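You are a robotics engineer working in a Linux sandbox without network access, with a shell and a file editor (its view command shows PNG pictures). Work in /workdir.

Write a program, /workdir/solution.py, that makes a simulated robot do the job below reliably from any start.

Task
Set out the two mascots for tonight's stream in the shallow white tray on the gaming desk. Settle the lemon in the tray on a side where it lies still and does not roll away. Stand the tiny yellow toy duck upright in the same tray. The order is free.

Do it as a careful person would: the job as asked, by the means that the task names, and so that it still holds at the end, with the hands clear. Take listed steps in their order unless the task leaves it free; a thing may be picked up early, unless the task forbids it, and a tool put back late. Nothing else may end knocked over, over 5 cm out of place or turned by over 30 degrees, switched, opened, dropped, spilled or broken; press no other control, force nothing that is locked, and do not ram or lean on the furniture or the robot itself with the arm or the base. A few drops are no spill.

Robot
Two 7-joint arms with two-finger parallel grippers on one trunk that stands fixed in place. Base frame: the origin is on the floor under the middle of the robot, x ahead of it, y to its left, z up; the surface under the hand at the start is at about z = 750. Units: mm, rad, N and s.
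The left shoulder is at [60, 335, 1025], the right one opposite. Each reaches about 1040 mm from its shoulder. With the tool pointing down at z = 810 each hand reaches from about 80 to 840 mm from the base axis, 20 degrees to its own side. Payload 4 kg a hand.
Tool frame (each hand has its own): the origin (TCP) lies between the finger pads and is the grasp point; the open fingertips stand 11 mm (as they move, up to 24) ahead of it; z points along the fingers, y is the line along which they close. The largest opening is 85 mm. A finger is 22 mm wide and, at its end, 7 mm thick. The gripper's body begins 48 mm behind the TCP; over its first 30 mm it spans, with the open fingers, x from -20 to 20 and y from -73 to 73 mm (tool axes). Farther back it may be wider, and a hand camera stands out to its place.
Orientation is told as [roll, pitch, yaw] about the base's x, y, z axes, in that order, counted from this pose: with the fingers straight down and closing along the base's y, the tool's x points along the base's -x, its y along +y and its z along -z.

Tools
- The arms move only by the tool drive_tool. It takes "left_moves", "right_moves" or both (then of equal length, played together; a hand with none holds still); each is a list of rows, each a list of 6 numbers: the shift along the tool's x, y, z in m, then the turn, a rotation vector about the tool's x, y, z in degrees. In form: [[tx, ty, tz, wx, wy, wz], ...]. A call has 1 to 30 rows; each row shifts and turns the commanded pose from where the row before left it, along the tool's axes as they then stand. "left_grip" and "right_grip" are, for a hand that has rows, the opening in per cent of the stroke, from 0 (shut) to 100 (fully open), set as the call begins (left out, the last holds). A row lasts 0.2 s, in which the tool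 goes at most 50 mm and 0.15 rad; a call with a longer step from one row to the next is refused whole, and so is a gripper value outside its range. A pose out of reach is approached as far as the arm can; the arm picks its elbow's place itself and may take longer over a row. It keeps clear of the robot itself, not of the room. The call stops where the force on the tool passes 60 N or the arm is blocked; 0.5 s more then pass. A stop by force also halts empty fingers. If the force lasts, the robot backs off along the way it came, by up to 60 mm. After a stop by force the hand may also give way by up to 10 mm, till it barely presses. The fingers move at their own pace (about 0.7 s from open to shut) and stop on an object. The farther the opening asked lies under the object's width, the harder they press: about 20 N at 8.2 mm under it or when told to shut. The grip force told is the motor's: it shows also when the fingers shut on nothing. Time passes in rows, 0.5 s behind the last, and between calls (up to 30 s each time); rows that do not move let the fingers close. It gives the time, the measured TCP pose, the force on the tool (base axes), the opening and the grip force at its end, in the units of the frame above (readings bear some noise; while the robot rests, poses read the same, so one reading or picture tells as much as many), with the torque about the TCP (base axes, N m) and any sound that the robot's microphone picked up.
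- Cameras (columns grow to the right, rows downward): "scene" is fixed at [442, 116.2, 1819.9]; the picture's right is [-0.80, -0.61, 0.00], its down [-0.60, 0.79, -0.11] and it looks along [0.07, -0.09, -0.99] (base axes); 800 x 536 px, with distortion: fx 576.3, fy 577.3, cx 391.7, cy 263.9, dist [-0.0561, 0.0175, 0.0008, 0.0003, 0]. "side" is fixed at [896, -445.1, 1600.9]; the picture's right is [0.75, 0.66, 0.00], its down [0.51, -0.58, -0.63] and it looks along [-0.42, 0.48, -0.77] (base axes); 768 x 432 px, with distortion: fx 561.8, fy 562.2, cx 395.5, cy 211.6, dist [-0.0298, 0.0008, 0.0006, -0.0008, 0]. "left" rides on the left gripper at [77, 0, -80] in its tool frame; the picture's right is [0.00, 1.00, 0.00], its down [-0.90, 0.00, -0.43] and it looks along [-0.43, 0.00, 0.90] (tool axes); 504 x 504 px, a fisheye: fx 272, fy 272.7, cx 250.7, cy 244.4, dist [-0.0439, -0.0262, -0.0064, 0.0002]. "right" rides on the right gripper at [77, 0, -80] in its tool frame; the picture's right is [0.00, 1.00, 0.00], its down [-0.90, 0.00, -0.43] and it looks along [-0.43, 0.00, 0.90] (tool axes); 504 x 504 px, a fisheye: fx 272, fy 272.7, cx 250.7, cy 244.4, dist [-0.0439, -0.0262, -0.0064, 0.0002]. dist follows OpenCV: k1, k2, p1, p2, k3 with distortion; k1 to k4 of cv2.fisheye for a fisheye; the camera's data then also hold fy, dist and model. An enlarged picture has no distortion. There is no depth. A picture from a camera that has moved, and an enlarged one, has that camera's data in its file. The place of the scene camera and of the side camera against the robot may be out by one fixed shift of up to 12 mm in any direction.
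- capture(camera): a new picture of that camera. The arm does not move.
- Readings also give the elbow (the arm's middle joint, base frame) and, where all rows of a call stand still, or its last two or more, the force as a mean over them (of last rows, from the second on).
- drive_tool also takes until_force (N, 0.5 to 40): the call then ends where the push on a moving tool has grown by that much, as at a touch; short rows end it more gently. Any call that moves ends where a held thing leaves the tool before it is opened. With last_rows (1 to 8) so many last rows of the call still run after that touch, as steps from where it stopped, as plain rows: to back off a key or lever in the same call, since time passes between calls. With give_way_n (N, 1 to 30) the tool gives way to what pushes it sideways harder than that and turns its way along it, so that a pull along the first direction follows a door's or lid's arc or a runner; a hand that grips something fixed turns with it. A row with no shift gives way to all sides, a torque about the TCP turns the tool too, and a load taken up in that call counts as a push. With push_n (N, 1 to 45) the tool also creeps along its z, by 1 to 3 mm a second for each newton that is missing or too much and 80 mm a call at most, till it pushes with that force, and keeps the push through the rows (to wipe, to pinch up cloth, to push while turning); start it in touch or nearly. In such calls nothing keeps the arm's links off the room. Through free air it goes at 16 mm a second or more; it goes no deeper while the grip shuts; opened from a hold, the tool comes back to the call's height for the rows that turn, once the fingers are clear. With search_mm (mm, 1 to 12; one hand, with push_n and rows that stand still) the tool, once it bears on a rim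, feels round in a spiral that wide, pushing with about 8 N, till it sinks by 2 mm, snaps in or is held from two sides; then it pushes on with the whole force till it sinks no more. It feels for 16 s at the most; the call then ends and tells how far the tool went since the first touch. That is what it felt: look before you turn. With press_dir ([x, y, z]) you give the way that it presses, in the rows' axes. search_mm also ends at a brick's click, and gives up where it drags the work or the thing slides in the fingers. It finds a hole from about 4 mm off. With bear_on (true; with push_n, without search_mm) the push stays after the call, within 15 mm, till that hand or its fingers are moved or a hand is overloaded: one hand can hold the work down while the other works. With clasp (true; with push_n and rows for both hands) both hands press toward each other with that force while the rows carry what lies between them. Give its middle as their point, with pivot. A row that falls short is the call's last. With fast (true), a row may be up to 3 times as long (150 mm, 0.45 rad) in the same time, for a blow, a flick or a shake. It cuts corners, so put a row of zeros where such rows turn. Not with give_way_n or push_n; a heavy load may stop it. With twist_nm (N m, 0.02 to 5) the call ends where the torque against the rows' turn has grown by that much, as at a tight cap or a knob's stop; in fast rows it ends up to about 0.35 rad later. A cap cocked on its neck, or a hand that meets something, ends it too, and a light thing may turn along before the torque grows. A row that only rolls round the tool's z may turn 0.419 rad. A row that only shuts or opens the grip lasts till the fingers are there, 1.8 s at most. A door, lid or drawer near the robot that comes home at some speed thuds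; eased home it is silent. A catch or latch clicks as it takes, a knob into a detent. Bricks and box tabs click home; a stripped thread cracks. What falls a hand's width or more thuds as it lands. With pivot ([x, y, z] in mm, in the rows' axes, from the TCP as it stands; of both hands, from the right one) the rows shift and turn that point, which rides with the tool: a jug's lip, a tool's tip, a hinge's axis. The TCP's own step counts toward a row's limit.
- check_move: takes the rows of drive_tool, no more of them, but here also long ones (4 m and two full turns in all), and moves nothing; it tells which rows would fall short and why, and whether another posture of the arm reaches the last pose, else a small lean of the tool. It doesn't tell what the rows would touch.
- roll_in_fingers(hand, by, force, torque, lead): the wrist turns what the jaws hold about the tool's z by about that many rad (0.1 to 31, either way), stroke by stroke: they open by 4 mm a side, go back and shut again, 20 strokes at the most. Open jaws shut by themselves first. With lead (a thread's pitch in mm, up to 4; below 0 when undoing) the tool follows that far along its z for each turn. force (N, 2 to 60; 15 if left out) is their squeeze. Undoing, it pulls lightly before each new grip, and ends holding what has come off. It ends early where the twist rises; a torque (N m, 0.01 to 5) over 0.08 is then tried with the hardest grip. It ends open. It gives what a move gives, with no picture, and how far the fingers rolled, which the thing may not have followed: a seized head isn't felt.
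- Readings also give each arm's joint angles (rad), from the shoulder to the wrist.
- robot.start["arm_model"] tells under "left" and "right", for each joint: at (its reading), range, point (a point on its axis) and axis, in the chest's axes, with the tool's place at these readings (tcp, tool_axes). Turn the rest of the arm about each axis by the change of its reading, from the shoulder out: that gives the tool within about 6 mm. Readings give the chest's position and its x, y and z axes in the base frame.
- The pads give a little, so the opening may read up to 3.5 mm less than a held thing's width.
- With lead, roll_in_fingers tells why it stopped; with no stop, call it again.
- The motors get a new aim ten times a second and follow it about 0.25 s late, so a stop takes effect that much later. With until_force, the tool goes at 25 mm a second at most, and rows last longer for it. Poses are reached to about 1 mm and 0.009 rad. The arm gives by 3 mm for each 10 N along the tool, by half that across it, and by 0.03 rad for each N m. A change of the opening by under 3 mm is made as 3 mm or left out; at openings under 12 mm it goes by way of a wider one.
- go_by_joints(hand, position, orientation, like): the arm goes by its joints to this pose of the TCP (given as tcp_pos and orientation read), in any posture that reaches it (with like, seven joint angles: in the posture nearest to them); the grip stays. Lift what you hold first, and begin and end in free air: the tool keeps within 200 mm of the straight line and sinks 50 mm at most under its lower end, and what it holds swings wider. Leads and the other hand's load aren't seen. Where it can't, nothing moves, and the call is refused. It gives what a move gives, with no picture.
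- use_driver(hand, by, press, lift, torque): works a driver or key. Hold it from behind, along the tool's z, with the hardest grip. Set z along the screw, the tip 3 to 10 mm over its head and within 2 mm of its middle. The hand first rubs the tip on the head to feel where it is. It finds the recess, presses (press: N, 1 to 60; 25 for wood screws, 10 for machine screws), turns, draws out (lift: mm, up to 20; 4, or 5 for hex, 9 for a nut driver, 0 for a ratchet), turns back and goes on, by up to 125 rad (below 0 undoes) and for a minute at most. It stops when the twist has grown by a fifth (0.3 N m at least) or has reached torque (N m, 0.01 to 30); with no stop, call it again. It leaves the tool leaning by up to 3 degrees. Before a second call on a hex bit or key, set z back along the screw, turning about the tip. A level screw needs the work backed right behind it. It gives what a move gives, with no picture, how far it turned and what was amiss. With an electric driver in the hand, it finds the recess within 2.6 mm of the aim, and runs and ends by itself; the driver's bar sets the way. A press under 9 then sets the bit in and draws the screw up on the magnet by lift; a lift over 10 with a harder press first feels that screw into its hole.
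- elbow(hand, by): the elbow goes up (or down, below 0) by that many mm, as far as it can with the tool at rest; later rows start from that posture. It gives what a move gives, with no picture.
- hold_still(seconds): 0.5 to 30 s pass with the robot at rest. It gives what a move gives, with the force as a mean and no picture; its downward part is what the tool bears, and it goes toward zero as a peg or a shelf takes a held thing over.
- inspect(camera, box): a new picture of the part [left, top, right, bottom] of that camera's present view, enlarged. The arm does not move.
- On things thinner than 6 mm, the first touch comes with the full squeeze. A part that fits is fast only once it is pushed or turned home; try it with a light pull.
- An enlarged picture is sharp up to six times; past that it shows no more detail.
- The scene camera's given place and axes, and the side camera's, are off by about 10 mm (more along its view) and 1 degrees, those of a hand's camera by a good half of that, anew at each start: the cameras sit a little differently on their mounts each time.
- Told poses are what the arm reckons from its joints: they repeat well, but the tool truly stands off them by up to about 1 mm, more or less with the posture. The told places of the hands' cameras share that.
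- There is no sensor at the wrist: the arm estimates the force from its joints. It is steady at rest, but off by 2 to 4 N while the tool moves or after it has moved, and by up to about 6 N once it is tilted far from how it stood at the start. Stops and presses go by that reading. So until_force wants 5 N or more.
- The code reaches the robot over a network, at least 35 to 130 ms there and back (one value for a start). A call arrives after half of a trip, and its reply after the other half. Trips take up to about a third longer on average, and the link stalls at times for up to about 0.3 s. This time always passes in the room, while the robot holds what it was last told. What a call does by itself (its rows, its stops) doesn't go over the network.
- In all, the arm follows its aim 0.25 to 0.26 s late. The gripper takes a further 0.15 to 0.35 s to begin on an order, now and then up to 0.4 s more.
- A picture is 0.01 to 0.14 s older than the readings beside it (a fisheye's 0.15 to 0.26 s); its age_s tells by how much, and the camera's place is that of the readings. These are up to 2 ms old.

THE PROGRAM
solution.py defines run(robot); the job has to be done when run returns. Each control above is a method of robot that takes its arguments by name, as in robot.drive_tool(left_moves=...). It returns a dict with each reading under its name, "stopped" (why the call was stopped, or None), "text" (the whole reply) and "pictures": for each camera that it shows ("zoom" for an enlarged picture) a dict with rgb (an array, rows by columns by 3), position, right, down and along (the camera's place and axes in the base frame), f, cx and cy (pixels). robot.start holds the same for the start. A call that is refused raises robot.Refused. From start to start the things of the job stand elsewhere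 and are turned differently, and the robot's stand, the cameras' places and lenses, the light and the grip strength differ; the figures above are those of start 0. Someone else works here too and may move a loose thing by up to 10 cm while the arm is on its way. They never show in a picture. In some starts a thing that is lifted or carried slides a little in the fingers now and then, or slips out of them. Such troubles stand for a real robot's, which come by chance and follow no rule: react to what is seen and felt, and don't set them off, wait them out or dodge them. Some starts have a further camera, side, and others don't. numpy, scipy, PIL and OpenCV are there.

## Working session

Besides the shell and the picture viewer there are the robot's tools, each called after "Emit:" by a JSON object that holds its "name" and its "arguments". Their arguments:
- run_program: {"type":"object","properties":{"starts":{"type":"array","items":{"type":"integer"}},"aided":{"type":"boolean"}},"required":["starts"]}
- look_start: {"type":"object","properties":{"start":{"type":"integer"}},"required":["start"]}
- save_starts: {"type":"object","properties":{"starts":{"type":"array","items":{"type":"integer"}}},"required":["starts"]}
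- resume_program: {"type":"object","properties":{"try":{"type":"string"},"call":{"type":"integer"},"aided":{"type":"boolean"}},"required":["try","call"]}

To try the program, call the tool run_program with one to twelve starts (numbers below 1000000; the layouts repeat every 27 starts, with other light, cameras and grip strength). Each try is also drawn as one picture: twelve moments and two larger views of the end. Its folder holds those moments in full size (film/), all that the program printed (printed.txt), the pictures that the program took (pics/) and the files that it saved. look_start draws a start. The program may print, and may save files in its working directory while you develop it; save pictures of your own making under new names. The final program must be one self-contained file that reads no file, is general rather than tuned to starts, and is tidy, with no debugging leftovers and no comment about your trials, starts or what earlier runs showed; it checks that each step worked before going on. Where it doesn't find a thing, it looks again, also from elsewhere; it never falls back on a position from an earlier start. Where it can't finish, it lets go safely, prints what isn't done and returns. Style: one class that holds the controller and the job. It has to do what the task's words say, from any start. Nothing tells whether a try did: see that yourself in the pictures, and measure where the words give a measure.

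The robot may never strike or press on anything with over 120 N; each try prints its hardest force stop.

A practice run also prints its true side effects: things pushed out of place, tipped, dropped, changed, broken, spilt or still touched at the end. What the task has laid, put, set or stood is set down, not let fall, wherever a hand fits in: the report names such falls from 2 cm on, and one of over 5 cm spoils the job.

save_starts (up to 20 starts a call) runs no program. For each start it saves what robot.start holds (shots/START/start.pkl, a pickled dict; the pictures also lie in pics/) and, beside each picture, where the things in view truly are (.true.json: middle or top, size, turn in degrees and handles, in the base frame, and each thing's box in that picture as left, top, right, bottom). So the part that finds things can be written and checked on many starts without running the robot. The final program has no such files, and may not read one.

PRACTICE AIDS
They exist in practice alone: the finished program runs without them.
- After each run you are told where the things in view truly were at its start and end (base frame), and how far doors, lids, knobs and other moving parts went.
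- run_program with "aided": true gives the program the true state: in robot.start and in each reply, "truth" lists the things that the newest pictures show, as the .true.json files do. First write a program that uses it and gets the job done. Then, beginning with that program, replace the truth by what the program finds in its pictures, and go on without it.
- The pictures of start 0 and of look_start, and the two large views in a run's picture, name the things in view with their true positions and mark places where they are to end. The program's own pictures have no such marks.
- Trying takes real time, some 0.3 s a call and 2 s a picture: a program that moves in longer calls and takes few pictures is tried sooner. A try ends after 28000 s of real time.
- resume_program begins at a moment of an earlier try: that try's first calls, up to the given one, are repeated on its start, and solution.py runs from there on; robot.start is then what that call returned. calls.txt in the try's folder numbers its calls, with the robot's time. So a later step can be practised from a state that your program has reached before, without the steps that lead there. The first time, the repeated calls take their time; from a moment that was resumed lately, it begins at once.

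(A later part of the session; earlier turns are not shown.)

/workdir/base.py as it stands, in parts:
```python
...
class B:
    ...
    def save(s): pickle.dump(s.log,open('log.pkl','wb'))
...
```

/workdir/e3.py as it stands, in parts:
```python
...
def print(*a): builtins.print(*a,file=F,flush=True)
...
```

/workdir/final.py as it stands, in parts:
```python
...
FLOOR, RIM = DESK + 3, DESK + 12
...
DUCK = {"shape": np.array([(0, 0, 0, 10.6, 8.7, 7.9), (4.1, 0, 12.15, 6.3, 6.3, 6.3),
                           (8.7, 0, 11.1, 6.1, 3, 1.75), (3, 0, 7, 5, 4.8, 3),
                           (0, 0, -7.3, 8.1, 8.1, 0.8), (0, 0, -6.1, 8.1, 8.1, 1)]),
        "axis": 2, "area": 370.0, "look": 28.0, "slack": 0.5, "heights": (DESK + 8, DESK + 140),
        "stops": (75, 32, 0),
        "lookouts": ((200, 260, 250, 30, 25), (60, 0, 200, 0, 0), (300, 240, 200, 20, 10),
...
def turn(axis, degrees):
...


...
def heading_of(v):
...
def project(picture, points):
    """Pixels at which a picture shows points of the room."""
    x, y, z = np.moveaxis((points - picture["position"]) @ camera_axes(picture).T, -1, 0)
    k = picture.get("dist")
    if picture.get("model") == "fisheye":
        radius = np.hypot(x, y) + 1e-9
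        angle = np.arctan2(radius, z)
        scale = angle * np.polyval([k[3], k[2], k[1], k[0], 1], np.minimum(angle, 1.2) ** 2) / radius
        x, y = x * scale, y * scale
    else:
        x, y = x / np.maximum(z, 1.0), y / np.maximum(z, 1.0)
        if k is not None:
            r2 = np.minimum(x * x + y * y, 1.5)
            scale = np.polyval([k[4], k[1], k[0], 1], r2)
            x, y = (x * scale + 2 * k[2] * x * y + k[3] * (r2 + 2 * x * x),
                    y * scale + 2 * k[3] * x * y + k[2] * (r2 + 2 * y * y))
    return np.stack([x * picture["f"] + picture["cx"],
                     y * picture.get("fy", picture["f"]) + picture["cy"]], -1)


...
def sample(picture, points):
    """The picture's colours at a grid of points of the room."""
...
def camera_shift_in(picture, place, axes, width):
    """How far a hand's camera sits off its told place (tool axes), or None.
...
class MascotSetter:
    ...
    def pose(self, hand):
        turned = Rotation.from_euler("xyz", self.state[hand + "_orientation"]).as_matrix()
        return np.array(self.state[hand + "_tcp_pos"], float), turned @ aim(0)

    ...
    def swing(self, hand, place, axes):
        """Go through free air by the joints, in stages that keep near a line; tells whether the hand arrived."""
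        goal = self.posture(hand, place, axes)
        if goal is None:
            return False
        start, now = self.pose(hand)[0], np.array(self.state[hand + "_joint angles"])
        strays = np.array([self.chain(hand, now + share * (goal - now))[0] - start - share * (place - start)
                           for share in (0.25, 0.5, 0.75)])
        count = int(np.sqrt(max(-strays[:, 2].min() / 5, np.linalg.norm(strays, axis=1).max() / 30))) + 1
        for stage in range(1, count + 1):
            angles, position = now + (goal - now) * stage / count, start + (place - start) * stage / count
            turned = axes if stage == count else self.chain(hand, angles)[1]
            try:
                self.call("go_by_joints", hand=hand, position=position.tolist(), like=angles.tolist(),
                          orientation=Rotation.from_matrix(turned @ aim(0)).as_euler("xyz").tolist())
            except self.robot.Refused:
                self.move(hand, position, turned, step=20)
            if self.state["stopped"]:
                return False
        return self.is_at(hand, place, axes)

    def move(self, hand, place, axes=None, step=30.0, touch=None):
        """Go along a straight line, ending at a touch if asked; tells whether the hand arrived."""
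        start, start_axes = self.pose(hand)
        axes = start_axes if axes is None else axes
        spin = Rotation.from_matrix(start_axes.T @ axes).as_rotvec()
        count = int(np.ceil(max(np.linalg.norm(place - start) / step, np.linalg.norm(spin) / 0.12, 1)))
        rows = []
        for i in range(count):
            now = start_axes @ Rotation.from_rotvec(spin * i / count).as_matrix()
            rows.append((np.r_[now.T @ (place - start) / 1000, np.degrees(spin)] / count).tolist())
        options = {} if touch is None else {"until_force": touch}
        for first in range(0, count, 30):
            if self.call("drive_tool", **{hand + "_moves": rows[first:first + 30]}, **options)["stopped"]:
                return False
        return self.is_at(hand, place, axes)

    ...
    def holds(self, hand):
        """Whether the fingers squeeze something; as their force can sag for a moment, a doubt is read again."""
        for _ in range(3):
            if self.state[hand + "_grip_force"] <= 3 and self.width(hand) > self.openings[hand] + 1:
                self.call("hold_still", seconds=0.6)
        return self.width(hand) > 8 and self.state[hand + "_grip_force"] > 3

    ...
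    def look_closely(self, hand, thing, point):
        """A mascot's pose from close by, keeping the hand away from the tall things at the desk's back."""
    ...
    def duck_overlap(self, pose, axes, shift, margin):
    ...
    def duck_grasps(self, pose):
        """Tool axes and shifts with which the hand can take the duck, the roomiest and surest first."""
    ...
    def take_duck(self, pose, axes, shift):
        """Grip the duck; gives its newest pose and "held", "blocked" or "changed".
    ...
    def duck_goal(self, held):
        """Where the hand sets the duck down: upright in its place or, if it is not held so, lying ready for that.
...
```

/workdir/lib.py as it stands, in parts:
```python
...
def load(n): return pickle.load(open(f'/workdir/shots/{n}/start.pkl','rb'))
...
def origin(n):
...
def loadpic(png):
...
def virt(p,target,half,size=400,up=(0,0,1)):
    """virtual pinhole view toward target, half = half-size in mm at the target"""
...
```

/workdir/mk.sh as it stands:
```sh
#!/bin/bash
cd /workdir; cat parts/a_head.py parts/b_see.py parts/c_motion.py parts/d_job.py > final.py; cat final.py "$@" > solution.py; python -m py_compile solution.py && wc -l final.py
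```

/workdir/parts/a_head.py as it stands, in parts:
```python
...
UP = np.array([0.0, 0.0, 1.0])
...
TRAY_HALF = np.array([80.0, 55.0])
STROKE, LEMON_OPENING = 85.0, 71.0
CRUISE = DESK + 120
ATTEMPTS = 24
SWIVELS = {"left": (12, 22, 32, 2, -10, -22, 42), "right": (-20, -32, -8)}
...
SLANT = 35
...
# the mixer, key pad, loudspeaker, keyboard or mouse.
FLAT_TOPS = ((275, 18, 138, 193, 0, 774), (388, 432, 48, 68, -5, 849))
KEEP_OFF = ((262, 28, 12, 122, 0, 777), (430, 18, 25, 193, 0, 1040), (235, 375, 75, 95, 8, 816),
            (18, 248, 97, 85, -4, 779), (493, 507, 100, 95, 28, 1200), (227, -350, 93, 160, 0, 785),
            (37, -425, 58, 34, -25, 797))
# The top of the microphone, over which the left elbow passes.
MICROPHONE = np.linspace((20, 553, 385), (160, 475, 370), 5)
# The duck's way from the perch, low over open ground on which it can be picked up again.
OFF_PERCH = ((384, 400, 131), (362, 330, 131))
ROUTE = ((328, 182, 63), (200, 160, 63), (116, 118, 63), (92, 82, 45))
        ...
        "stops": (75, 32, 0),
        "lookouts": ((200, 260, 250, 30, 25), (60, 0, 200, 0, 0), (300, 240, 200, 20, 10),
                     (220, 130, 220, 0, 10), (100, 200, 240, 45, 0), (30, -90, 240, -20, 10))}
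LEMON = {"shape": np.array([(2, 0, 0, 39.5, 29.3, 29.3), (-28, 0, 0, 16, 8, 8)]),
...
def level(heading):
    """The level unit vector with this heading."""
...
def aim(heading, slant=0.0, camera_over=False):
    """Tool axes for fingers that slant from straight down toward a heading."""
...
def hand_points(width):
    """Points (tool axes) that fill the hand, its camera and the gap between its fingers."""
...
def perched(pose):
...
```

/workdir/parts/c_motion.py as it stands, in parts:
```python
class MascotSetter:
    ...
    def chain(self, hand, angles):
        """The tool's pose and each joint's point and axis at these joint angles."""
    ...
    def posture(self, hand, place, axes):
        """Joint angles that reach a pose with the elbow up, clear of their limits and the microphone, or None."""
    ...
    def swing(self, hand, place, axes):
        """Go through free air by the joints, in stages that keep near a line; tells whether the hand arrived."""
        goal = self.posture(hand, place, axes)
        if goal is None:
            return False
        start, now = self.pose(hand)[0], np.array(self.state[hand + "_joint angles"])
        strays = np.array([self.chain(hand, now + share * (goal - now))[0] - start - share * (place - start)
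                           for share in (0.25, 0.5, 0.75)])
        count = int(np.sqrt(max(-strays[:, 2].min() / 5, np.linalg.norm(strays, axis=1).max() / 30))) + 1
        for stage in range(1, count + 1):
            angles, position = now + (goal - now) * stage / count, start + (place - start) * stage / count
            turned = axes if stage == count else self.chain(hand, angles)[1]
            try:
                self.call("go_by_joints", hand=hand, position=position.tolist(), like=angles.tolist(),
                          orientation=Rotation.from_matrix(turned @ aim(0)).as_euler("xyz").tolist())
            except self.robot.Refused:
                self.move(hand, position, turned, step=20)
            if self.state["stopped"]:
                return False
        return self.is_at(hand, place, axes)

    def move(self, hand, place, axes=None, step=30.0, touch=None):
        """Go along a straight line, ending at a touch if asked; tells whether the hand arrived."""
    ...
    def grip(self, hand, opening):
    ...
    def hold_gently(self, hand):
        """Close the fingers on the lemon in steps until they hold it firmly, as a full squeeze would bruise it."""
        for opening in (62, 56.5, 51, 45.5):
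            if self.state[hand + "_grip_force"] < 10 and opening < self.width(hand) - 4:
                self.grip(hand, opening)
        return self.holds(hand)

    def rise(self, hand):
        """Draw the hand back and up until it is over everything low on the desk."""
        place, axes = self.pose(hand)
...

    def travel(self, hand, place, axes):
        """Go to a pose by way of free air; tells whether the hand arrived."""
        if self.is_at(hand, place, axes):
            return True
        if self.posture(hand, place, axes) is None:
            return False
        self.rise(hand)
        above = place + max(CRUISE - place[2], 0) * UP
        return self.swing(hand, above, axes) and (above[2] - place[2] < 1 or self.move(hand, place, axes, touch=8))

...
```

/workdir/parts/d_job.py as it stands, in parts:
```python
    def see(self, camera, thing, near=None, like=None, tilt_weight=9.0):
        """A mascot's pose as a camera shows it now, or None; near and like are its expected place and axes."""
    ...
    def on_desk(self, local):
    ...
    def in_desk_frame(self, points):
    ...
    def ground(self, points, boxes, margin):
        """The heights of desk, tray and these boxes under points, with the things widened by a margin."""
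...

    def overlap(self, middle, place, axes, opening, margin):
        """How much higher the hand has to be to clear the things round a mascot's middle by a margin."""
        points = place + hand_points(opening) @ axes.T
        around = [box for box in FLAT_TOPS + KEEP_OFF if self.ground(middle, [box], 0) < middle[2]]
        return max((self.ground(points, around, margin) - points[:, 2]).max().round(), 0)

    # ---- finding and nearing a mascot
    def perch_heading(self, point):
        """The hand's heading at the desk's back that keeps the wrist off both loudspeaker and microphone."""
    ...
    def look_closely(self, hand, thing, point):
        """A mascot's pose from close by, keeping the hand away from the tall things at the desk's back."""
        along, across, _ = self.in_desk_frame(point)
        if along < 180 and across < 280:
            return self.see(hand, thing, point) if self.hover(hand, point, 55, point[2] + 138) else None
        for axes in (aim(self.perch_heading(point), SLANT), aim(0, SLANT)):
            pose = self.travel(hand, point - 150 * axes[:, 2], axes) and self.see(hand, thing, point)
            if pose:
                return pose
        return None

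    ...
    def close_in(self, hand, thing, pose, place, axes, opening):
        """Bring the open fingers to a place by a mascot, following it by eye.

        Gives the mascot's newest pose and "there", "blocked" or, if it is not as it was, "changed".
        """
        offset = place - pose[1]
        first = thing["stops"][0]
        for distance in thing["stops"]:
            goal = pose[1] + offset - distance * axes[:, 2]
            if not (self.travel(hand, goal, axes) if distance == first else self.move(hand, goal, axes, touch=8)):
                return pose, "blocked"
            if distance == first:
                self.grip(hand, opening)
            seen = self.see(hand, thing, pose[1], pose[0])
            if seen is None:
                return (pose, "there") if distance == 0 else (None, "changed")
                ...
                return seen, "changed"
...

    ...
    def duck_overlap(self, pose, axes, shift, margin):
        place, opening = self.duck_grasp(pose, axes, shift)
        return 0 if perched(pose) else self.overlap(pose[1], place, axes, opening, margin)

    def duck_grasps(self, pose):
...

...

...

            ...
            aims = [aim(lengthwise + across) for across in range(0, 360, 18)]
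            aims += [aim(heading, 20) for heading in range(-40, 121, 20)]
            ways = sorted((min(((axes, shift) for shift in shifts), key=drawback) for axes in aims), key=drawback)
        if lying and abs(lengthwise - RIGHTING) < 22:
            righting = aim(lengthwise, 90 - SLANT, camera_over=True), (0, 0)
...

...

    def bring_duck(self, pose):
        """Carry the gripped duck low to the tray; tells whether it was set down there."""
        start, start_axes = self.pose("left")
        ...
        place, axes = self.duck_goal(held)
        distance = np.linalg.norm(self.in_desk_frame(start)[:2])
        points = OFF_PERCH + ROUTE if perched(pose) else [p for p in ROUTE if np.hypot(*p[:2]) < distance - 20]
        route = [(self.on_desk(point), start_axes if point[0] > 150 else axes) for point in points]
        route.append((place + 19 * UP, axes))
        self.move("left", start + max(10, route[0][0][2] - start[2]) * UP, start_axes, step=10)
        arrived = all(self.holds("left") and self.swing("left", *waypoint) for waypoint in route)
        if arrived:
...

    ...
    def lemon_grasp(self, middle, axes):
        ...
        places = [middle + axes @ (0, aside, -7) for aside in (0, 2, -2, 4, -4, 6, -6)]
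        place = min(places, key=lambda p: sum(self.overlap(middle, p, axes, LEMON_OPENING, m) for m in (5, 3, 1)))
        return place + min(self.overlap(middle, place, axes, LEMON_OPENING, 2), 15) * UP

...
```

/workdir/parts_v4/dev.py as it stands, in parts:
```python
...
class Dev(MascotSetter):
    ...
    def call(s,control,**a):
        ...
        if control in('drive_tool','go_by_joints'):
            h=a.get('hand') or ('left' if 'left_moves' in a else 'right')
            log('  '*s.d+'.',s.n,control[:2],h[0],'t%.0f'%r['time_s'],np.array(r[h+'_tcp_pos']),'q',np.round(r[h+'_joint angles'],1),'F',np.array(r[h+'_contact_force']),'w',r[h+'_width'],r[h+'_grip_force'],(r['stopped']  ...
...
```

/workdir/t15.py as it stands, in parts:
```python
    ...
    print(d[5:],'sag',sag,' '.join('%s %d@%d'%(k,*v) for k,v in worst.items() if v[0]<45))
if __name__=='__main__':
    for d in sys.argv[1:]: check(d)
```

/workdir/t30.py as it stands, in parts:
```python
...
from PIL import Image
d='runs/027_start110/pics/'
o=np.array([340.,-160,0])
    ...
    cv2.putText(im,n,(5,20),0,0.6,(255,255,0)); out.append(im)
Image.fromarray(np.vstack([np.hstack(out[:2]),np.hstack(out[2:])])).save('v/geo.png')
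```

```bash
cd /workdir && cat > t31.py <<'E'
import sys,json
from lib import *
import final as F
from PIL import Image
d='runs/027_start110/pics/'
o=np.array([340.,-160,0])
C=np.array([(0,1,0),(-0.90,0,-0.43),(-0.43,0,0.90)]); C=C/np.linalg.norm(C,axis=1,keepdims=True)
def tool(p):
    A=np.array([p['right'],p['down'],p['along']]).T@C
    return p['position']-A@(77,0,-80),A
p=loadpic(d+'015_left.png'); pl,A=tool(p)
sh=F.camera_shift_in(loadpic(d+'016_zoom.png'),pl,A,40.2)
def pic(n):
    p=loadpic(d+n+'.png'); p['position']=p['position']+tool(p)[1]@sh; return p
def box(x,y,hx,hy,yaw,top,bot=750):
    c=np.array([(1,1),(-1,1),(-1,-1),(1,-1)])*(hx,hy)@F.turn(F.UP,yaw)[:2,:2].T+(x,y)
    L=[]
    for i in range(4):
        a,b=c[i],c[(i+1)%4]
        L+=[(np.r_[a,bot],np.r_[b,bot]),(np.r_[a,top],np.r_[b,top]),(np.r_[a,bot],np.r_[a,top])]
    return L
if __name__=='__main__':
    print(sh,pl)
    out=[]
    for n in sys.argv[1:]:
        p=pic(n); print(n,p['position']-o); q=virt(p,o+(320,340,785),170,750,up=(1,0,0.01)); im=q['rgb'].copy()
        for k in range(0,750,50):
            im[k,::6]=255; im[::6,k]=255
        cv2.putText(im,n,(5,20),0,0.6,(255,255,0)); out.append(im)
    Image.fromarray(np.vstack([np.hstack(out[:2]),np.hstack(out[2:])])).save('v/geo.png')
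E
python t31.py 065_left 121_left 071_left 172_left
```

```text
[-0.63024614 -6.06394355  0.75967163] [ 296.09979145 -153.73852938  838.3003772 ]
065_left [190.35887041 164.38485249 903.34761666]
121_left [ 216.26817795  203.45116605 1018.56926796]
071_left [154.37196926 270.73921732 903.13601819]
172_left [  47.44349088  141.66609987 1072.86108673]
```

View /workdir/v/geo.png

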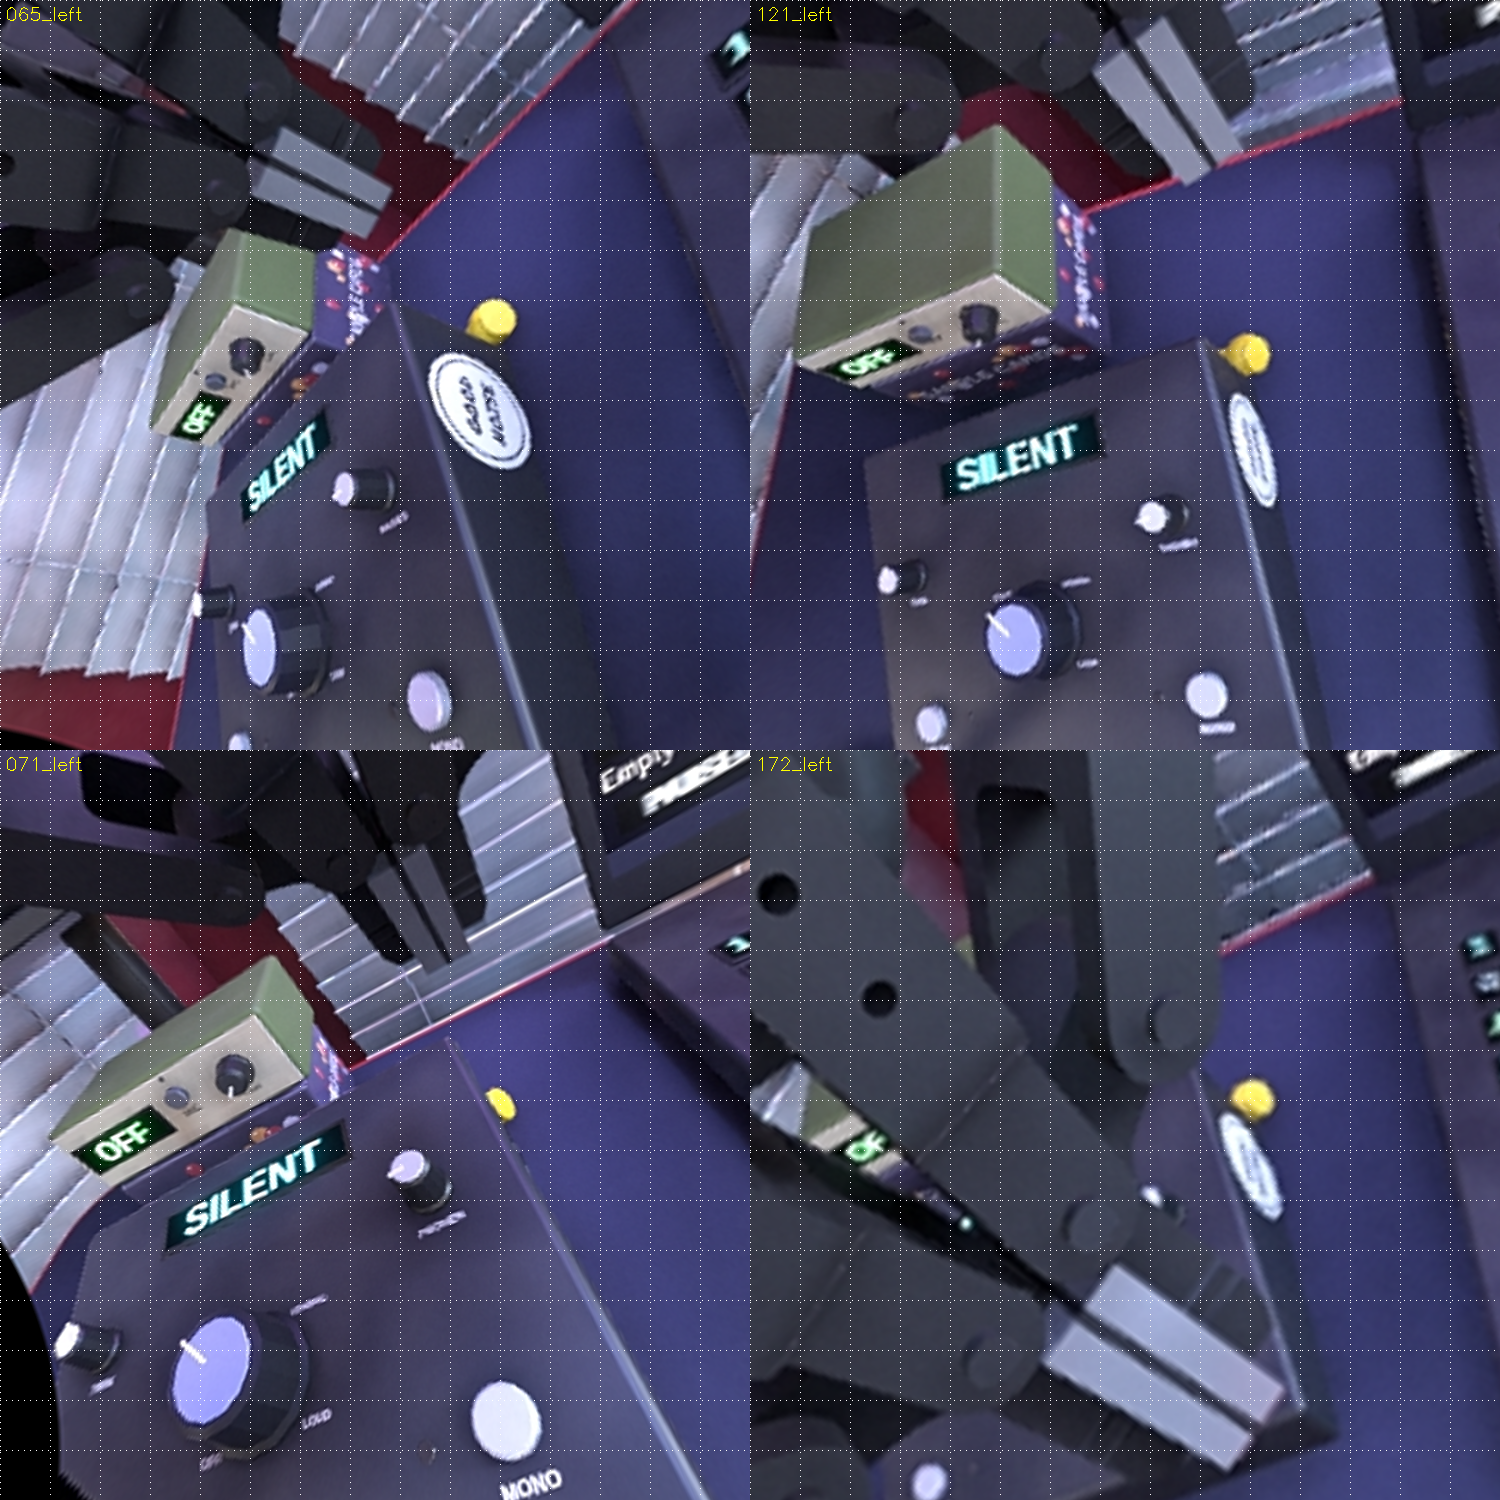

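```bash
cd /workdir && cat > t32.py <<'E'
from t31 import *
Q={n:virt(pic(n+'_left'),o+(320,340,785),170,750,up=(1,0,0.01)) for n in('065','121','071','172')}
off={'065':(0,0),'121':(750,0),'071':(0,750),'172':(750,750)}
def T(name,**k):
    ns=[n[1:] for n in k]; X,e=tri([Q[n]['position'] for n in ns],[ray(Q[n],np.array(k['p'+n])-off[n]) for n in ns]); print(name,(X-o).round(1),np.round(e,1))
def Z(name,n,uv,z=750):
    r=ray(Q[n],np.array(uv)-off[n]); P=Q[n]['position']; print(name,(P+r*(z-P[2])/r[2]-o).round(1))
T('mixer back right top',p065=(390,300),p121=(1205,340),p071=(450,1038))
T('mixer back left top',p065=(208,500),p121=(864,458),p071=(92,1232))
Z('mixer back right bottom','065',(503,350)); Z('side bottom','065',(617,740)); Z('side bottom','121',(1340,740)); Z('front bottom','172',(1338,1438))
T('perch front right top',p065=(236,305),p121=(998,274),p071=(252,1017))
T('perch back right top',p065=(232,228),p121=(997,124),p071=(272,955))
T('perch front right low',p065=(307,330),p121=(1055,307),p071=(303,1051))
T('perch front left top',p065=(153,428),p121=(798,355),p071=(52,1137))
T('knob',p065=(247,357),p121=(978,322),p071=(232,1075))
T('phones',p065=(343,490),p121=(1152,517),p071=(405,1167))
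T('duck foot',p065=(498,318),p121=(1252,352))
Z('box front right bottom','121',(1110,352)); Z('box back right bottom','121',(1103,232));Z('edge','121',(1300,134));Z('edge','065',(550,95))
E
python t32.py
```

```text
mixer back right top [316.8 290.7 811.1] [1.3 1.2 1.2]
mixer back left top [293.3 476.8 811.6] [2.1 1.2 2. ]
mixer back right bottom [321.9 294.4 750. ]
side bottom [184.1 273.8 750. ]
side bottom [175.9 268.9 750. ]
front bottom [172.9 271.9 750. ]
perch front right top [350.4 367.8 845. ] [0.6 1.3 1.6]
perch back right top [410.4 368.1 853.4] [9.7 9.1 2.5]
perch front right low [344.1 356.5 817.6] [4.6 0.1 4.6]
perch front left top [338.8 495.7 846.3] [1.  1.4 1.8]
knob [340.6 391.1 828.9] [0.8 0.5 1.2]
phones [250.5 310.7 816.7] [0.3 0.6 0.6]
duck foot [331.1 288.4 757.9] [0.6 0.6]
box front right bottom [350.5 369.9 750. ]
box back right bottom [427.9 375.9 750. ]
edge [447.5 258.1 750. ]
edge [441.2 245.  750. ]
```

```bash
cd /workdir && cat > t33.py <<'E'
from t31 import *
out=[]
for n in ('065_left','121_left','125_left'):
    p=pic(n); xs=np.arange(500,200,-0.5); ys=np.arange(450,150,-0.5)
    G=np.stack([*np.meshgrid(xs,ys,indexing='ij'),np.full((600,600),750.)],-1)+o
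    im=F.sample(p,G).copy()
    for k in range(0,600,100): im[k,::5]=255; im[::5,k]=255; cv2.putText(im,'%d'%(500-k/2),(2,k+12),0,0.4,(255,255,0)); cv2.putText(im,'%d'%(450-k/2),(k+2,595),0,0.4,(0,255,255))
    out.append(im)
Image.fromarray(np.hstack(out)).save('v/geo.png')
E
python t33.py
```

```text
(no output)
```

View /workdir/v/geo.png

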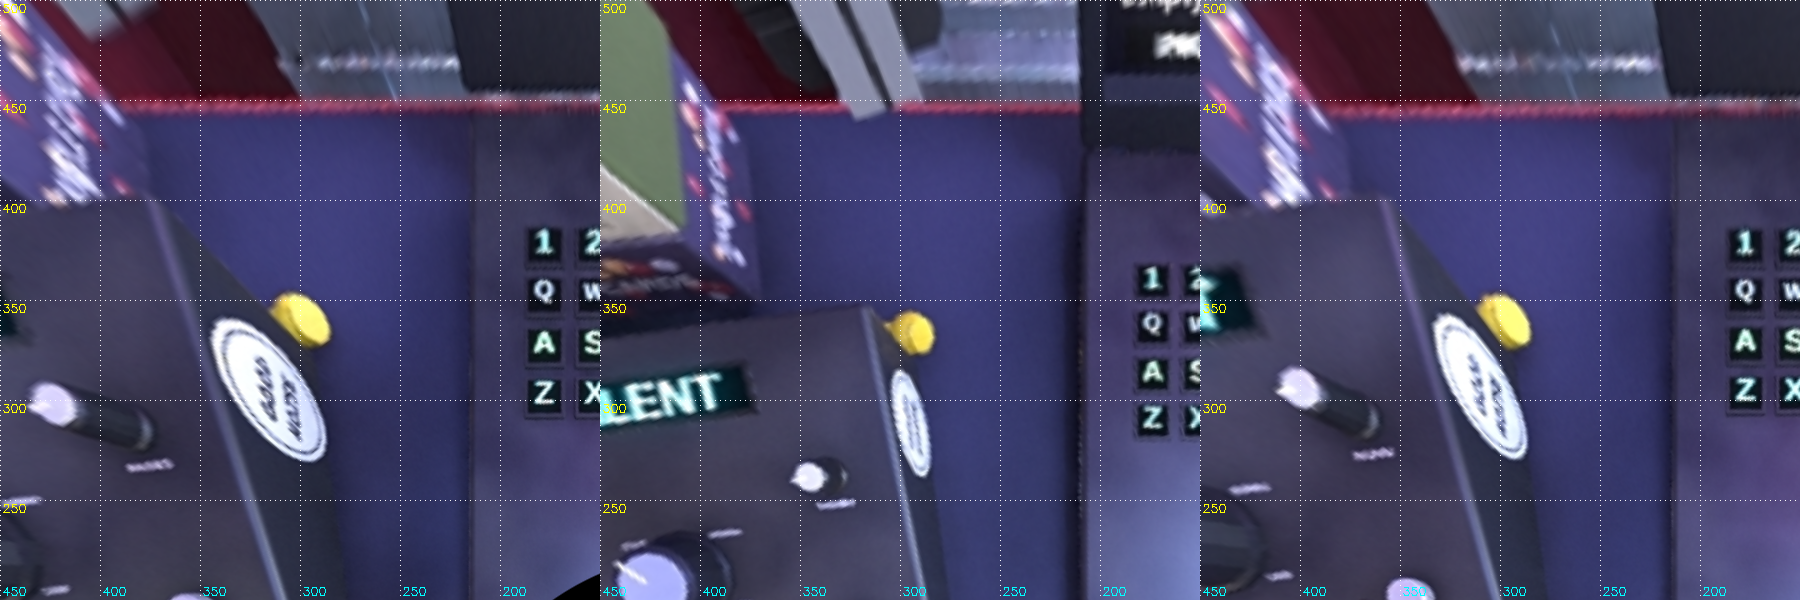

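```bash
cd /workdir && cp -r parts parts_v5
python - <<'E'
import re
def sub(f,a,b,n=1):
    s=open(f).read(); assert s.count(a)==n,(f,a,s.count(a)); open(f,'w').write(s.replace(a,b))
A,C,D='parts/a_head.py','parts/c_motion.py','parts/d_job.py'
sub(A,"(388, 432, 48, 68, -5, 849))","(387, 436, 44, 66, 5, 849))")
sub(A,"(235, 375, 75, 95, 8, 816)","(234, 374, 74, 94, 8, 816)")
sub(A,"""# The top of the microphone""","""EQUIPMENT = FLAT_TOPS + KEEP_OFF
# A place at which a hand can turn all round.
OPEN_AIR = (230, 270, 170)
# The top of the microphone""")
sub(A,"OFF_PERCH = ((384, 400, 131), (362, 330, 131))","OFF_PERCH = ((384, 400, 131), (374, 330, 131), (372, 275, 78))")
sub(A,"""        "lookouts": ((200, 260, 250, 30, 25), (60, 0, 200, 0, 0), (300, 240, 200, 20, 10),
""","""        "lookouts": ((200, 260, 250, 30, 25), (60, 0, 200, 0, 0), (370, 310, 180, 75, 0),
""")
sub(C,"""        if self.posture(hand, place, axes) is None:
            return False
        self.rise(hand)
        above = place + max(CRUISE - place[2], 0) * UP
""","""        goal = self.posture(hand, place, axes)
        if goal is None:
            return False
        self.rise(hand)
        above = place + max(CRUISE - place[2], 0) * UP
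        if self.desk is not None and self.would_brush(hand, above, goal):
            for turned in (self.pose(hand)[1], axes):
                self.swing(hand, self.on_desk(OPEN_AIR), turned)
""")
sub(C,"""    def travel(self, hand, place, axes):
""","""    def would_brush(self, hand, place, goal):
        \"\"\"Whether the hand would come near the equipment as it swings to a place and these joint angles.\"\"\"
        start, now = self.pose(hand)[0], np.array(self.state[hand + "_joint angles"])
        return any(self.overlap(start + share * (place - start), self.chain(hand, now + share * (goal - now))[1],
                                self.width(hand), 20) for share in np.linspace(0.05, 0.95, 13))

    def travel(self, hand, place, axes):
""")
sub(D,'''    def overlap(self, middle, place, axes, opening, margin):
        """How much higher the hand has to be to clear the things round a mascot's middle by a margin."""
        points = place + hand_points(opening) @ axes.T
        around = [box for box in FLAT_TOPS + KEEP_OFF if self.ground(middle, [box], 0) < middle[2]]
        return max((self.ground(points, around, margin) - points[:, 2]).max().round(), 0)
''','''    def overlap(self, place, axes, opening, margin, middle=None):
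        """How much higher the hand has to be to clear the equipment by a margin.

        With a mascot's middle, a box within which that lies is left out.
        """
        points = place + hand_points(opening) @ axes.T
        boxes = [box for box in EQUIPMENT if middle is None or self.ground(middle, [box], 0) < middle[2]]
        return max((self.ground(points, boxes, margin) - points[:, 2]).max().round(), 0)

    def hiding(self, middle, place, axes):
        """How much of the sight lines from the camera of a hand at this pose to a mascot runs through equipment."""
        edges = middle + [7 * level(heading) + 5 * UP for heading in range(0, 360, 60)]
        points = np.linspace(edges, place + axes @ CAMERA, 30)[2:]
        return np.mean(self.ground(points, EQUIPMENT, 0) > points[..., 2])
''')
sub(A,"STROKE, LEMON_OPENING = 85.0, 71.0\n","STROKE, LEMON_OPENING = 85.0, 71.0\nCAMERA = np.array([77.0, 0.0, -80.0])\n")
sub(D,'''        for axes in (aim(self.perch_heading(point), SLANT), aim(0, SLANT)):
            pose = self.travel(hand, point - 150 * axes[:, 2], axes) and self.see(hand, thing, point)
''','''        views = [(point - 150 * axes[:, 2], axes) for axes in (aim(self.perch_heading(point), SLANT), aim(0, SLANT))]
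        from_above = [(point + 65 * level(heading) + 138 * UP, aim(heading)) for heading in (45, 80, 10)]
        views += [view for view in from_above if not self.overlap(*view, self.width(hand), 20)]
        for view in sorted(views, key=lambda view: self.hiding(point, *view)):
            pose = self.travel(hand, *view) and self.see(hand, thing, point)
''')
sub(D,'''                self.grip(hand, opening)
            seen = self.see(hand, thing, pose[1], pose[0])
''','''                self.grip(hand, opening)
            if self.hiding(pose[1], goal, axes):
                continue
            seen = self.see(hand, thing, pose[1], pose[0])
''')
sub(D,'following it by eye.','following it by eye while nothing hides it.')
sub(D,"self.overlap(pose[1], place, axes, opening, margin)","self.overlap(place, axes, opening, margin, pose[1])")
sub(D,"self.overlap(middle, p, axes, LEMON_OPENING, m)","self.overlap(p, axes, LEMON_OPENING, m, middle)")
sub(D,"self.overlap(middle, place, axes, LEMON_OPENING, 2)","self.overlap(place, axes, LEMON_OPENING, 2, middle)")
sub(D,"""            aims += [aim(heading, 20) for heading in range(-40, 121, 20)]
""","""            aims += [aim(heading, 20) for heading in range(-40, 121, 20)]
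            aims += [aim(heading, -12) for heading in (-12, 8, 28)]
""")
sub(D,'''    def bring_duck(self, pose):
''','''    def duck_route(self, pose, end_place, end_axes):
        """The hand's poses from where it has gripped the duck to over the tray, low but clear of the equipment."""
        start, axes = self.pose("left")
        width, distance = self.width("left"), np.linalg.norm(self.in_desk_frame(start)[:2])
        points = OFF_PERCH + ROUTE if perched(pose) else [
            p for p in ROUTE if np.hypot(*p[:2]) < distance - 20 and not self.overlap(self.on_desk(p), axes, width, 10)]
        route = [(self.on_desk(point), axes if point[0] > 150 else end_axes) for point in points]
        route.append((end_place + 19 * UP, end_axes))
        first = route[0][0]
        lifted = start + max(10, first[2] - start[2]) * UP
        hop = 0 if perched(pose) else max(self.overlap(p, axes, width, 8) for p in np.linspace(lifted, first, 12))
        return [(p + (hop + 8) * UP, axes) for p in (lifted, first)] + route if hop else [(lifted, axes)] + route

    def bring_duck(self, pose):
''')
sub(D,'''        distance = np.linalg.norm(self.in_desk_frame(start)[:2])
        points = OFF_PERCH + ROUTE if perched(pose) else [p for p in ROUTE if np.hypot(*p[:2]) < distance - 20]
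        route = [(self.on_desk(point), start_axes if point[0] > 150 else axes) for point in points]
        route.append((place + 19 * UP, axes))
        self.move("left", start + max(10, route[0][0][2] - start[2]) * UP, start_axes, step=10)
''','''        lifted, *route = self.duck_route(pose, place, axes)
        self.move("left", *lifted, step=10)
''')
E
./mk.sh parts/dev.py; awk 'length>120{print FILENAME": "FNR": "length}' parts/[a-d]_*.py; ls t*.py | tr '\n' ' '
```

```text
1028 final.py
t0.py t1.py t10.py t11.py t12.py t13.py t14.py t15.py t16.py t17.py t18.py t19.py t2.py t20.py t21.py t3.py t30.py t31.py t32.py t33.py t4.py t5.py t6.py t7.py t8.py t9.py 
```

```bash
cd /workdir && cat > t34.py <<'E'
# offline: fake robot; paths for ducks at the desk's back
import sys,pickle,time
from final import *
import t15
from multiprocessing import Pool
np.set_printoptions(precision=0,suppress=True,linewidth=200)
OBS=dict(t15.OBS); b=t15.boxd
OBS['mixer']=lambda P:b(P,233.5,374,73.7,93.4,8,700,813); OBS['perch']=lambda P:b(P,387,436,43,65,5,700,849)
class Fake(MascotSetter):
    def __init__(s,n):
        from lib import load,origin
        r=t15.R(); r.start=load(n); r.Refused=KeyError; super().__init__(r); s.o=origin(n)
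        s.tray=s.desk=(np.eye(3),s.o+FLOOR*UP); s.state['stopped']=None; s.worst={}; s.tag=''; s.calls=0
    def put(s,h,q):
        t,ax,_,_=s.chain(h,q); s.state[h+'_joint angles']=q; s.state[h+'_tcp_pos']=t
        s.state[h+'_orientation']=Rotation.from_matrix(ax@aim(0)).as_euler('xyz')
    def ik(s,h,q,p,A):
        q=np.array(q,float)
        for _ in range(30):
            t,ax,P,H=s.chain(h,q); e=np.r_[(p-t)/300,Rotation.from_matrix(A@ax.T).as_rotvec()]
            if abs(e).max()<1e-4: break
            J=np.vstack([np.cross(H,t-P).T/300,H.T]); q+=J.T@np.linalg.solve(J@J.T+1e-5*np.eye(6),e)
        return q
    def note(s,h,q):
        t,ax,P,_=s.chain(h,q); H=t+hand_points(s.width(h))@ax.T; u=np.linspace(0,1,9)[:,None]
        A=np.r_[P[5]+u*(t-140*ax[:,2]-P[5]),P[5]+u*(P[3]-P[5]),P[3]+u*(P[1]-P[3])]
        X,rad=np.r_[H,A],np.r_[np.zeros(len(H)),[48]*18,[60]*9]
        for k,f in OBS.items():
            v=(f(X-s.o)-rad).min()
            if v<s.worst.get(k,(999,))[0]: s.worst[k]=(round(v),s.tag)
    def call(s,c,**a):
        s.calls+=1
        if c=='go_by_joints':
            h=a['hand']; q0=np.array(s.state[h+'_joint angles']); q=s.ik(h,a['like'],np.array(a['position']),Rotation.from_euler('xyz',a['orientation']).as_matrix()@aim(0))
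            for u in np.linspace(0,1,9)[1:]: s.note(h,q0+u*(q-q0))
            s.put(h,q)
        if c=='drive_tool':
            h='left' if 'left_moves' in a else 'right'
            if h+'_grip' in a: s.state[h+'_width']=max(18,a[h+'_grip']*.85); s.state[h+'_grip_force']=30
            for r in a[h+'_moves']:
                p,A=s.pose(h); q=s.ik(h,s.state[h+'_joint angles'],p+A@r[:3]*1000,A@Rotation.from_rotvec(np.radians(r[3:])).as_matrix()); s.put(h,q); s.note(h,q)
        return s.state
    def see(s,cam,thing,*a,**k):
        return s.P if s.hiding(s.P[1],*s.pose(cam))==0 or s.tag=='carry' else None
    def feel_down(s,h,p,A): s.move(h,p,A); return True
def one(a):
    n,x,y,z,crown=a; m=Fake(n)
    m.put('left',m.posture('left',m.on_desk((55,0,165)),aim(0))); m.state['left_width']=0
    R=turn(UP,x*7) if crown is None else turn(UP,crown)@turn((0,1,0),92)@turn(UP,90)
    m.P=pose=(R,m.o+(x,y,z+8.3))
    m.tag='look'; ok=m.look_closely('left',DUCK,pose[1]); c1=m.calls
    if not ok: return '%s NOT SEEN %s'%(a,{k:v for k,v in m.worst.items() if v[0]<12})
    t=time.process_time(); G=m.duck_grasps(pose); t=time.process_time()-t
    if not G: return '%s NO GRASP'%(a,)
    A,sh=G[0]; ov=m.duck_overlap(pose,A,sh,1.5)
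    m.tag='take'; r=m.take_duck(pose,A,sh); c2=m.calls; m.tag='carry'
    start,ax=m.pose('left'); held=ax.T@pose[0],ax.T@(pose[1]-start)*(1,0,1); rt=m.duck_route(pose,*m.duck_goal(held))
    take=dict(m.worst); m.worst={}; m.move('left',*rt[0]); m.worst={}; ok=all(m.swing('left',*w) for w in rt[1:])
    return '%s hd %.0f sl %.0f sh %s ov %d %s calls %d,%d cpu %.1f lift %d first %s ok %s | %s | %s'%(a,heading_of(-A[:,0]),-np.degrees(np.arcsin(A[2,0])),sh,ov,r[1],c1,c2-c1,t,rt[0][0][2]-750,m.in_desk_frame(rt[1][0]),ok,{k:v for k,v in take.items() if v[0]<(25 if k in('lid','speaker','mic','cable') else 3)},{k:v[0] for k,v in m.worst.items() if v[0]<12})
if __name__=='__main__':
    J=eval(sys.argv[1])
    with Pool(8) as p:
        for r in p.imap(one,J): print(r)
E
nproc; time python t34.py "[(2,332,294,750,98)]+[(n,x,y,750,c) for n,(x,y) in enumerate([(330,320),(325,350),(345,330),(380,355),(420,355),(380,300),(425,290),(380,225),(425,230),(320,275),(280,272),(240,245),(330,390)]) for c in (None,98,0,230)]"
```

```text
2
(2, 332, 294, 750, 98) hd -10 sl -0 sh (8, 0) ov 10 held calls 2,10 cpu 2.3 lift 98 first [328. 182.  95.] ok True | {'mixer': (0, 'take')} | {}
(0, 330, 320, 750, None) hd 6 sl -0 sh (8, 5) ov 43 held calls 2,10 cpu 2.3 lift 98 first [328. 182.  95.] ok True | {'mixer': (1, 'take'), 'perch': (2, 'take')} | {}
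(0, 330, 320, 750, 98) hd 8 sl -0 sh (3, 0) ov 10 held calls 2,10 cpu 2.2 lift 98 first [328. 182.  95.] ok True | {'mixer': (-3, 'take')} | {}
(0, 330, 320, 750, 0) hd 18 sl -0 sh (8, 5) ov 30 held calls 2,10 cpu 2.2 lift 98 first [328. 182.  95.] ok True | {'mixer': (-5, 'take')} | {}
(0, 330, 320, 750, 230) hd 14 sl -0 sh (8, 0) ov 10 held calls 2,10 cpu 2.3 lift 98 first [328. 182.  95.] ok True | {'mixer': (-3, 'take')} | {}
(1, 325, 350, 750, None) NOT SEEN {}
(1, 325, 350, 750, 98) NOT SEEN {}
(1, 325, 350, 750, 0) NOT SEEN {}
(1, 325, 350, 750, 230) NOT SEEN {}
(2, 345, 330, 750, None) NOT SEEN {}
(2, 345, 330, 750, 98) NOT SEEN {}
(2, 345, 330, 750, 0) NOT SEEN {}
(2, 345, 330, 750, 230) NOT SEEN {}
(3, 380, 355, 750, None) hd 86 sl -0 sh (-8, 0) ov 43 held calls 2,11 cpu 2.3 lift 114 first [328. 182. 111.] ok True | {'mic': (20, 'take'), 'speaker': (14, 'take'), 'perch': (-1, 'take')} | {'lid': 8}
(3, 380, 355, 750, 98) hd 98 sl -0 sh (-8, 0) ov 43 held calls 2,11 cpu 2.3 lift 236 first [328. 182. 233.] ok True | {'mic': (20, 'take'), 'speaker': (18, 'take'), 'perch': (1, 'take')} | {'lid': 8}
(3, 380, 355, 750, 0) hd 90 sl -0 sh (-8, 0) ov 43 held calls 2,13 cpu 2.3 lift 213 first [328. 182. 210.] ok True | {'speaker': (9, 'take'), 'perch': (1, 'take')} | {'lid': 10}
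(3, 380, 355, 750, 230) hd 86 sl -0 sh (-8, 0) ov 43 held calls 2,11 cpu 2.3 lift 114 first [328. 182. 111.] ok True | {'mic': (20, 'take'), 'speaker': (13, 'take'), 'perch': (-1, 'take')} | {'lid': 7}
(4, 420, 355, 750, None) hd 40 sl 20 sh (-8, 5) ov 93 held calls 2,10 cpu 2.5 lift 128 first [328. 182. 125.] ok True | {'mic': (8, 'take'), 'mixer': (2, 'take'), 'perch': (-15, 'take')} | {'lid': 5, 'laptop': 11}
(4, 420, 355, 750, 98) hd 40 sl 20 sh (-6, 5) ov 99 held calls 2,10 cpu 2.6 lift 132 first [328. 182. 129.] ok True | {'mic': (6, 'take'), 'mixer': (-2, 'take'), 'perch': (-24, 'take')} | {'lid': 6, 'laptop': 8}
(4, 420, 355, 750, 0) hd 40 sl 20 sh (-6, 5) ov 95 held calls 2,10 cpu 3.5 lift 204 first [328. 182. 201.] ok False | {'mic': (6, 'take'), 'mixer': (1, 'take'), 'perch': (-18, 'take')} | {}
(4, 420, 355, 750, 230) hd 40 sl 20 sh (-8, 5) ov 95 held calls 2,10 cpu 2.4 lift 204 first [328. 182. 201.] ok False | {'mic': (7, 'take'), 'perch': (-17, 'take')} | {}
(5, 380, 300, 750, None) hd -40 sl -0 sh (-3, 0) ov 0 held calls 2,13 cpu 2.2 lift 213 first [328. 182. 210.] ok True | {} | {'lid': 10, 'laptop': 11}
(5, 380, 300, 750, 98) hd -46 sl -0 sh (3, 0) ov 0 held calls 2,13 cpu 2.2 lift 213 first [328. 182. 210.] ok True | {} | {'lid': 8}
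(5, 380, 300, 750, 0) hd -0 sl -0 sh (-3, 0) ov 0 held calls 2,13 cpu 2.2 lift 213 first [328. 182. 210.] ok True | {} | {'lid': 9}
(5, 380, 300, 750, 230) hd 50 sl -0 sh (3, 0) ov 0 held calls 2,11 cpu 2.2 lift 213 first [328. 182. 210.] ok True | {} | {'lid': 9}
(6, 425, 290, 750, None) hd 40 sl 20 sh (0, 0) ov 0 held calls 2,12 cpu 3.1 lift 292 first [328. 182. 289.] ok True | {'lid': (2, 'take')} | {'lid': 2}
(6, 425, 290, 750, 98) hd 40 sl 20 sh (0, 0) ov 0 held calls 2,12 cpu 3.2 lift 290 first [328. 182. 287.] ok True | {'lid': (3, 'take')} | {'laptop': 8}
(6, 425, 290, 750, 0) hd 20 sl 20 sh (-3, 0) ov 0 held calls 2,12 cpu 3.2 lift 285 first [328. 182. 282.] ok True | {'lid': (19, 'take')} | {'lid': 9, 'laptop': 9}
(6, 425, 290, 750, 230) hd 20 sl 20 sh (3, 0) ov 0 held calls 2,12 cpu 3.2 lift 287 first [328. 182. 284.] ok True | {'lid': (11, 'take')} | {'lid': 5, 'laptop': 8}
(7, 380, 225, 750, None) hd -40 sl 20 sh (-8, -5) ov 20 held calls 2,14 cpu 2.2 lift 66 first [328. 182.  63.] ok True | {'lid': (23, 'take'), 'mixer': (-13, 'take'), 'laptop': (-7, 'take')} | {'laptop': 9}
(7, 380, 225, 750, 98) hd -40 sl 20 sh (-8, -5) ov 20 held calls 2,14 cpu 2.2 lift 66 first [328. 182.  63.] ok True | {'lid': (23, 'take'), 'mixer': (-13, 'take'), 'laptop': (-9, 'take')} | {'laptop': 9}
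(7, 380, 225, 750, 0) hd -40 sl 20 sh (-8, -5) ov 20 held calls 2,14 cpu 2.2 lift 66 first [328. 182.  63.] ok True | {'lid': (23, 'take'), 'mixer': (-14, 'take'), 'laptop': (-9, 'take')} | {'laptop': 9}
(7, 380, 225, 750, 230) hd -40 sl 20 sh (-8, -5) ov 24 held calls 2,14 cpu 2.2 lift 66 first [328. 182.  63.] ok True | {'lid': (23, 'take'), 'mixer': (-14, 'take'), 'laptop': (-14, 'take')} | {'laptop': 9}
(8, 425, 230, 750, None) hd -85 sl -0 sh (-8, 0) ov 182 held calls 2,13 cpu 2.3 lift 322 first [328. 182. 319.] ok True | {'lid': (-21, 'take')} | {'mic': -69, 'cable': -21, 'lid': 5}
(8, 425, 230, 750, 98) hd -82 sl -0 sh (-8, 0) ov 182 held calls 2,13 cpu 2.3 lift 322 first [328. 182. 319.] ok True | {'lid': (-21, 'take')} | {'lid': 3}
(8, 425, 230, 750, 0) hd -90 sl -0 sh (-6, 0) ov 183 held calls 2,13 cpu 2.3 lift 322 first [328. 182. 319.] ok True | {'lid': (-23, 'take')} | {'mic': -85, 'cable': -44, 'lid': 8, 'jar': -4, 'mixer': -28, 'pad': -82}
(8, 425, 230, 750, 230) hd -94 sl -0 sh (-8, 0) ov 182 held calls 2,13 cpu 2.3 lift 322 first [328. 182. 319.] ok True | {'lid': (-21, 'take')} | {'mic': -37, 'lid': -18, 'jar': -53, 'mixer': -17, 'pad': -70, 'perch': -63}
(9, 320, 275, 750, None) hd 98 sl -0 sh (-8, 0) ov 0 held calls 2,11 cpu 2.3 lift 66 first [328. 182.  63.] ok True | {} | {}
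(9, 320, 275, 750, 98) hd 98 sl -0 sh (-8, 0) ov 0 held calls 2,11 cpu 2.3 lift 66 first [328. 182.  63.] ok True | {} | {}
(9, 320, 275, 750, 0) hd 108 sl -0 sh (-8, 0) ov 0 held calls 2,11 cpu 2.3 lift 66 first [328. 182.  63.] ok True | {} | {}
(9, 320, 275, 750, 230) hd 104 sl -0 sh (-6, 0) ov 0 held calls 2,11 cpu 2.3 lift 66 first [328. 182.  63.] ok True | {'mixer': (2, 'take')} | {}
(10, 280, 272, 750, None) hd 100 sl 20 sh (-6, 0) ov 0 held calls 2,10 cpu 2.3 lift 95 first [200. 160.  92.] ok True | {'mixer': (2, 'take')} | {}
(10, 280, 272, 750, 98) hd 98 sl -0 sh (-6, 0) ov 10 held calls 2,11 cpu 2.3 lift 81 first [200. 160.  78.] ok True | {'mixer': (0, 'take')} | {}
(10, 280, 272, 750, 0) hd 100 sl 20 sh (-8, 0) ov 0 held calls 2,10 cpu 2.3 lift 93 first [200. 160.  90.] ok True | {} | {'laptop': 9}
(10, 280, 272, 750, 230) hd 104 sl -0 sh (-8, 0) ov 10 held calls 2,11 cpu 2.2 lift 81 first [200. 160.  78.] ok True | {'mixer': (-2, 'take')} | {}
(11, 240, 245, 750, None) hd 96 sl -0 sh (-3, 0) ov 0 held calls 2,11 cpu 2.3 lift 66 first [200. 160.  63.] ok True | {} | {}
(11, 240, 245, 750, 98) hd 98 sl -0 sh (-3, 0) ov 0 held calls 2,11 cpu 2.2 lift 66 first [200. 160.  63.] ok True | {} | {}
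(11, 240, 245, 750, 0) hd 90 sl -0 sh (0, 0) ov 0 held calls 2,11 cpu 2.3 lift 66 first [200. 160.  63.] ok True | {} | {}
(11, 240, 245, 750, 230) hd 86 sl -0 sh (0, 0) ov 0 held calls 2,11 cpu 2.2 lift 66 first [200. 160.  63.] ok True | {} | {}
(12, 330, 390, 750, None) NOT SEEN {'mic': (2, 'look')}
(12, 330, 390, 750, 98) NOT SEEN {'mic': (2, 'look')}
(12, 330, 390, 750, 0) NOT SEEN {'mic': (2, 'look')}
(12, 330, 390, 750, 230) NOT SEEN {'mic': (2, 'look')}
real	0m56.769s
user	1m48.535s
sys	0m0.260s
```

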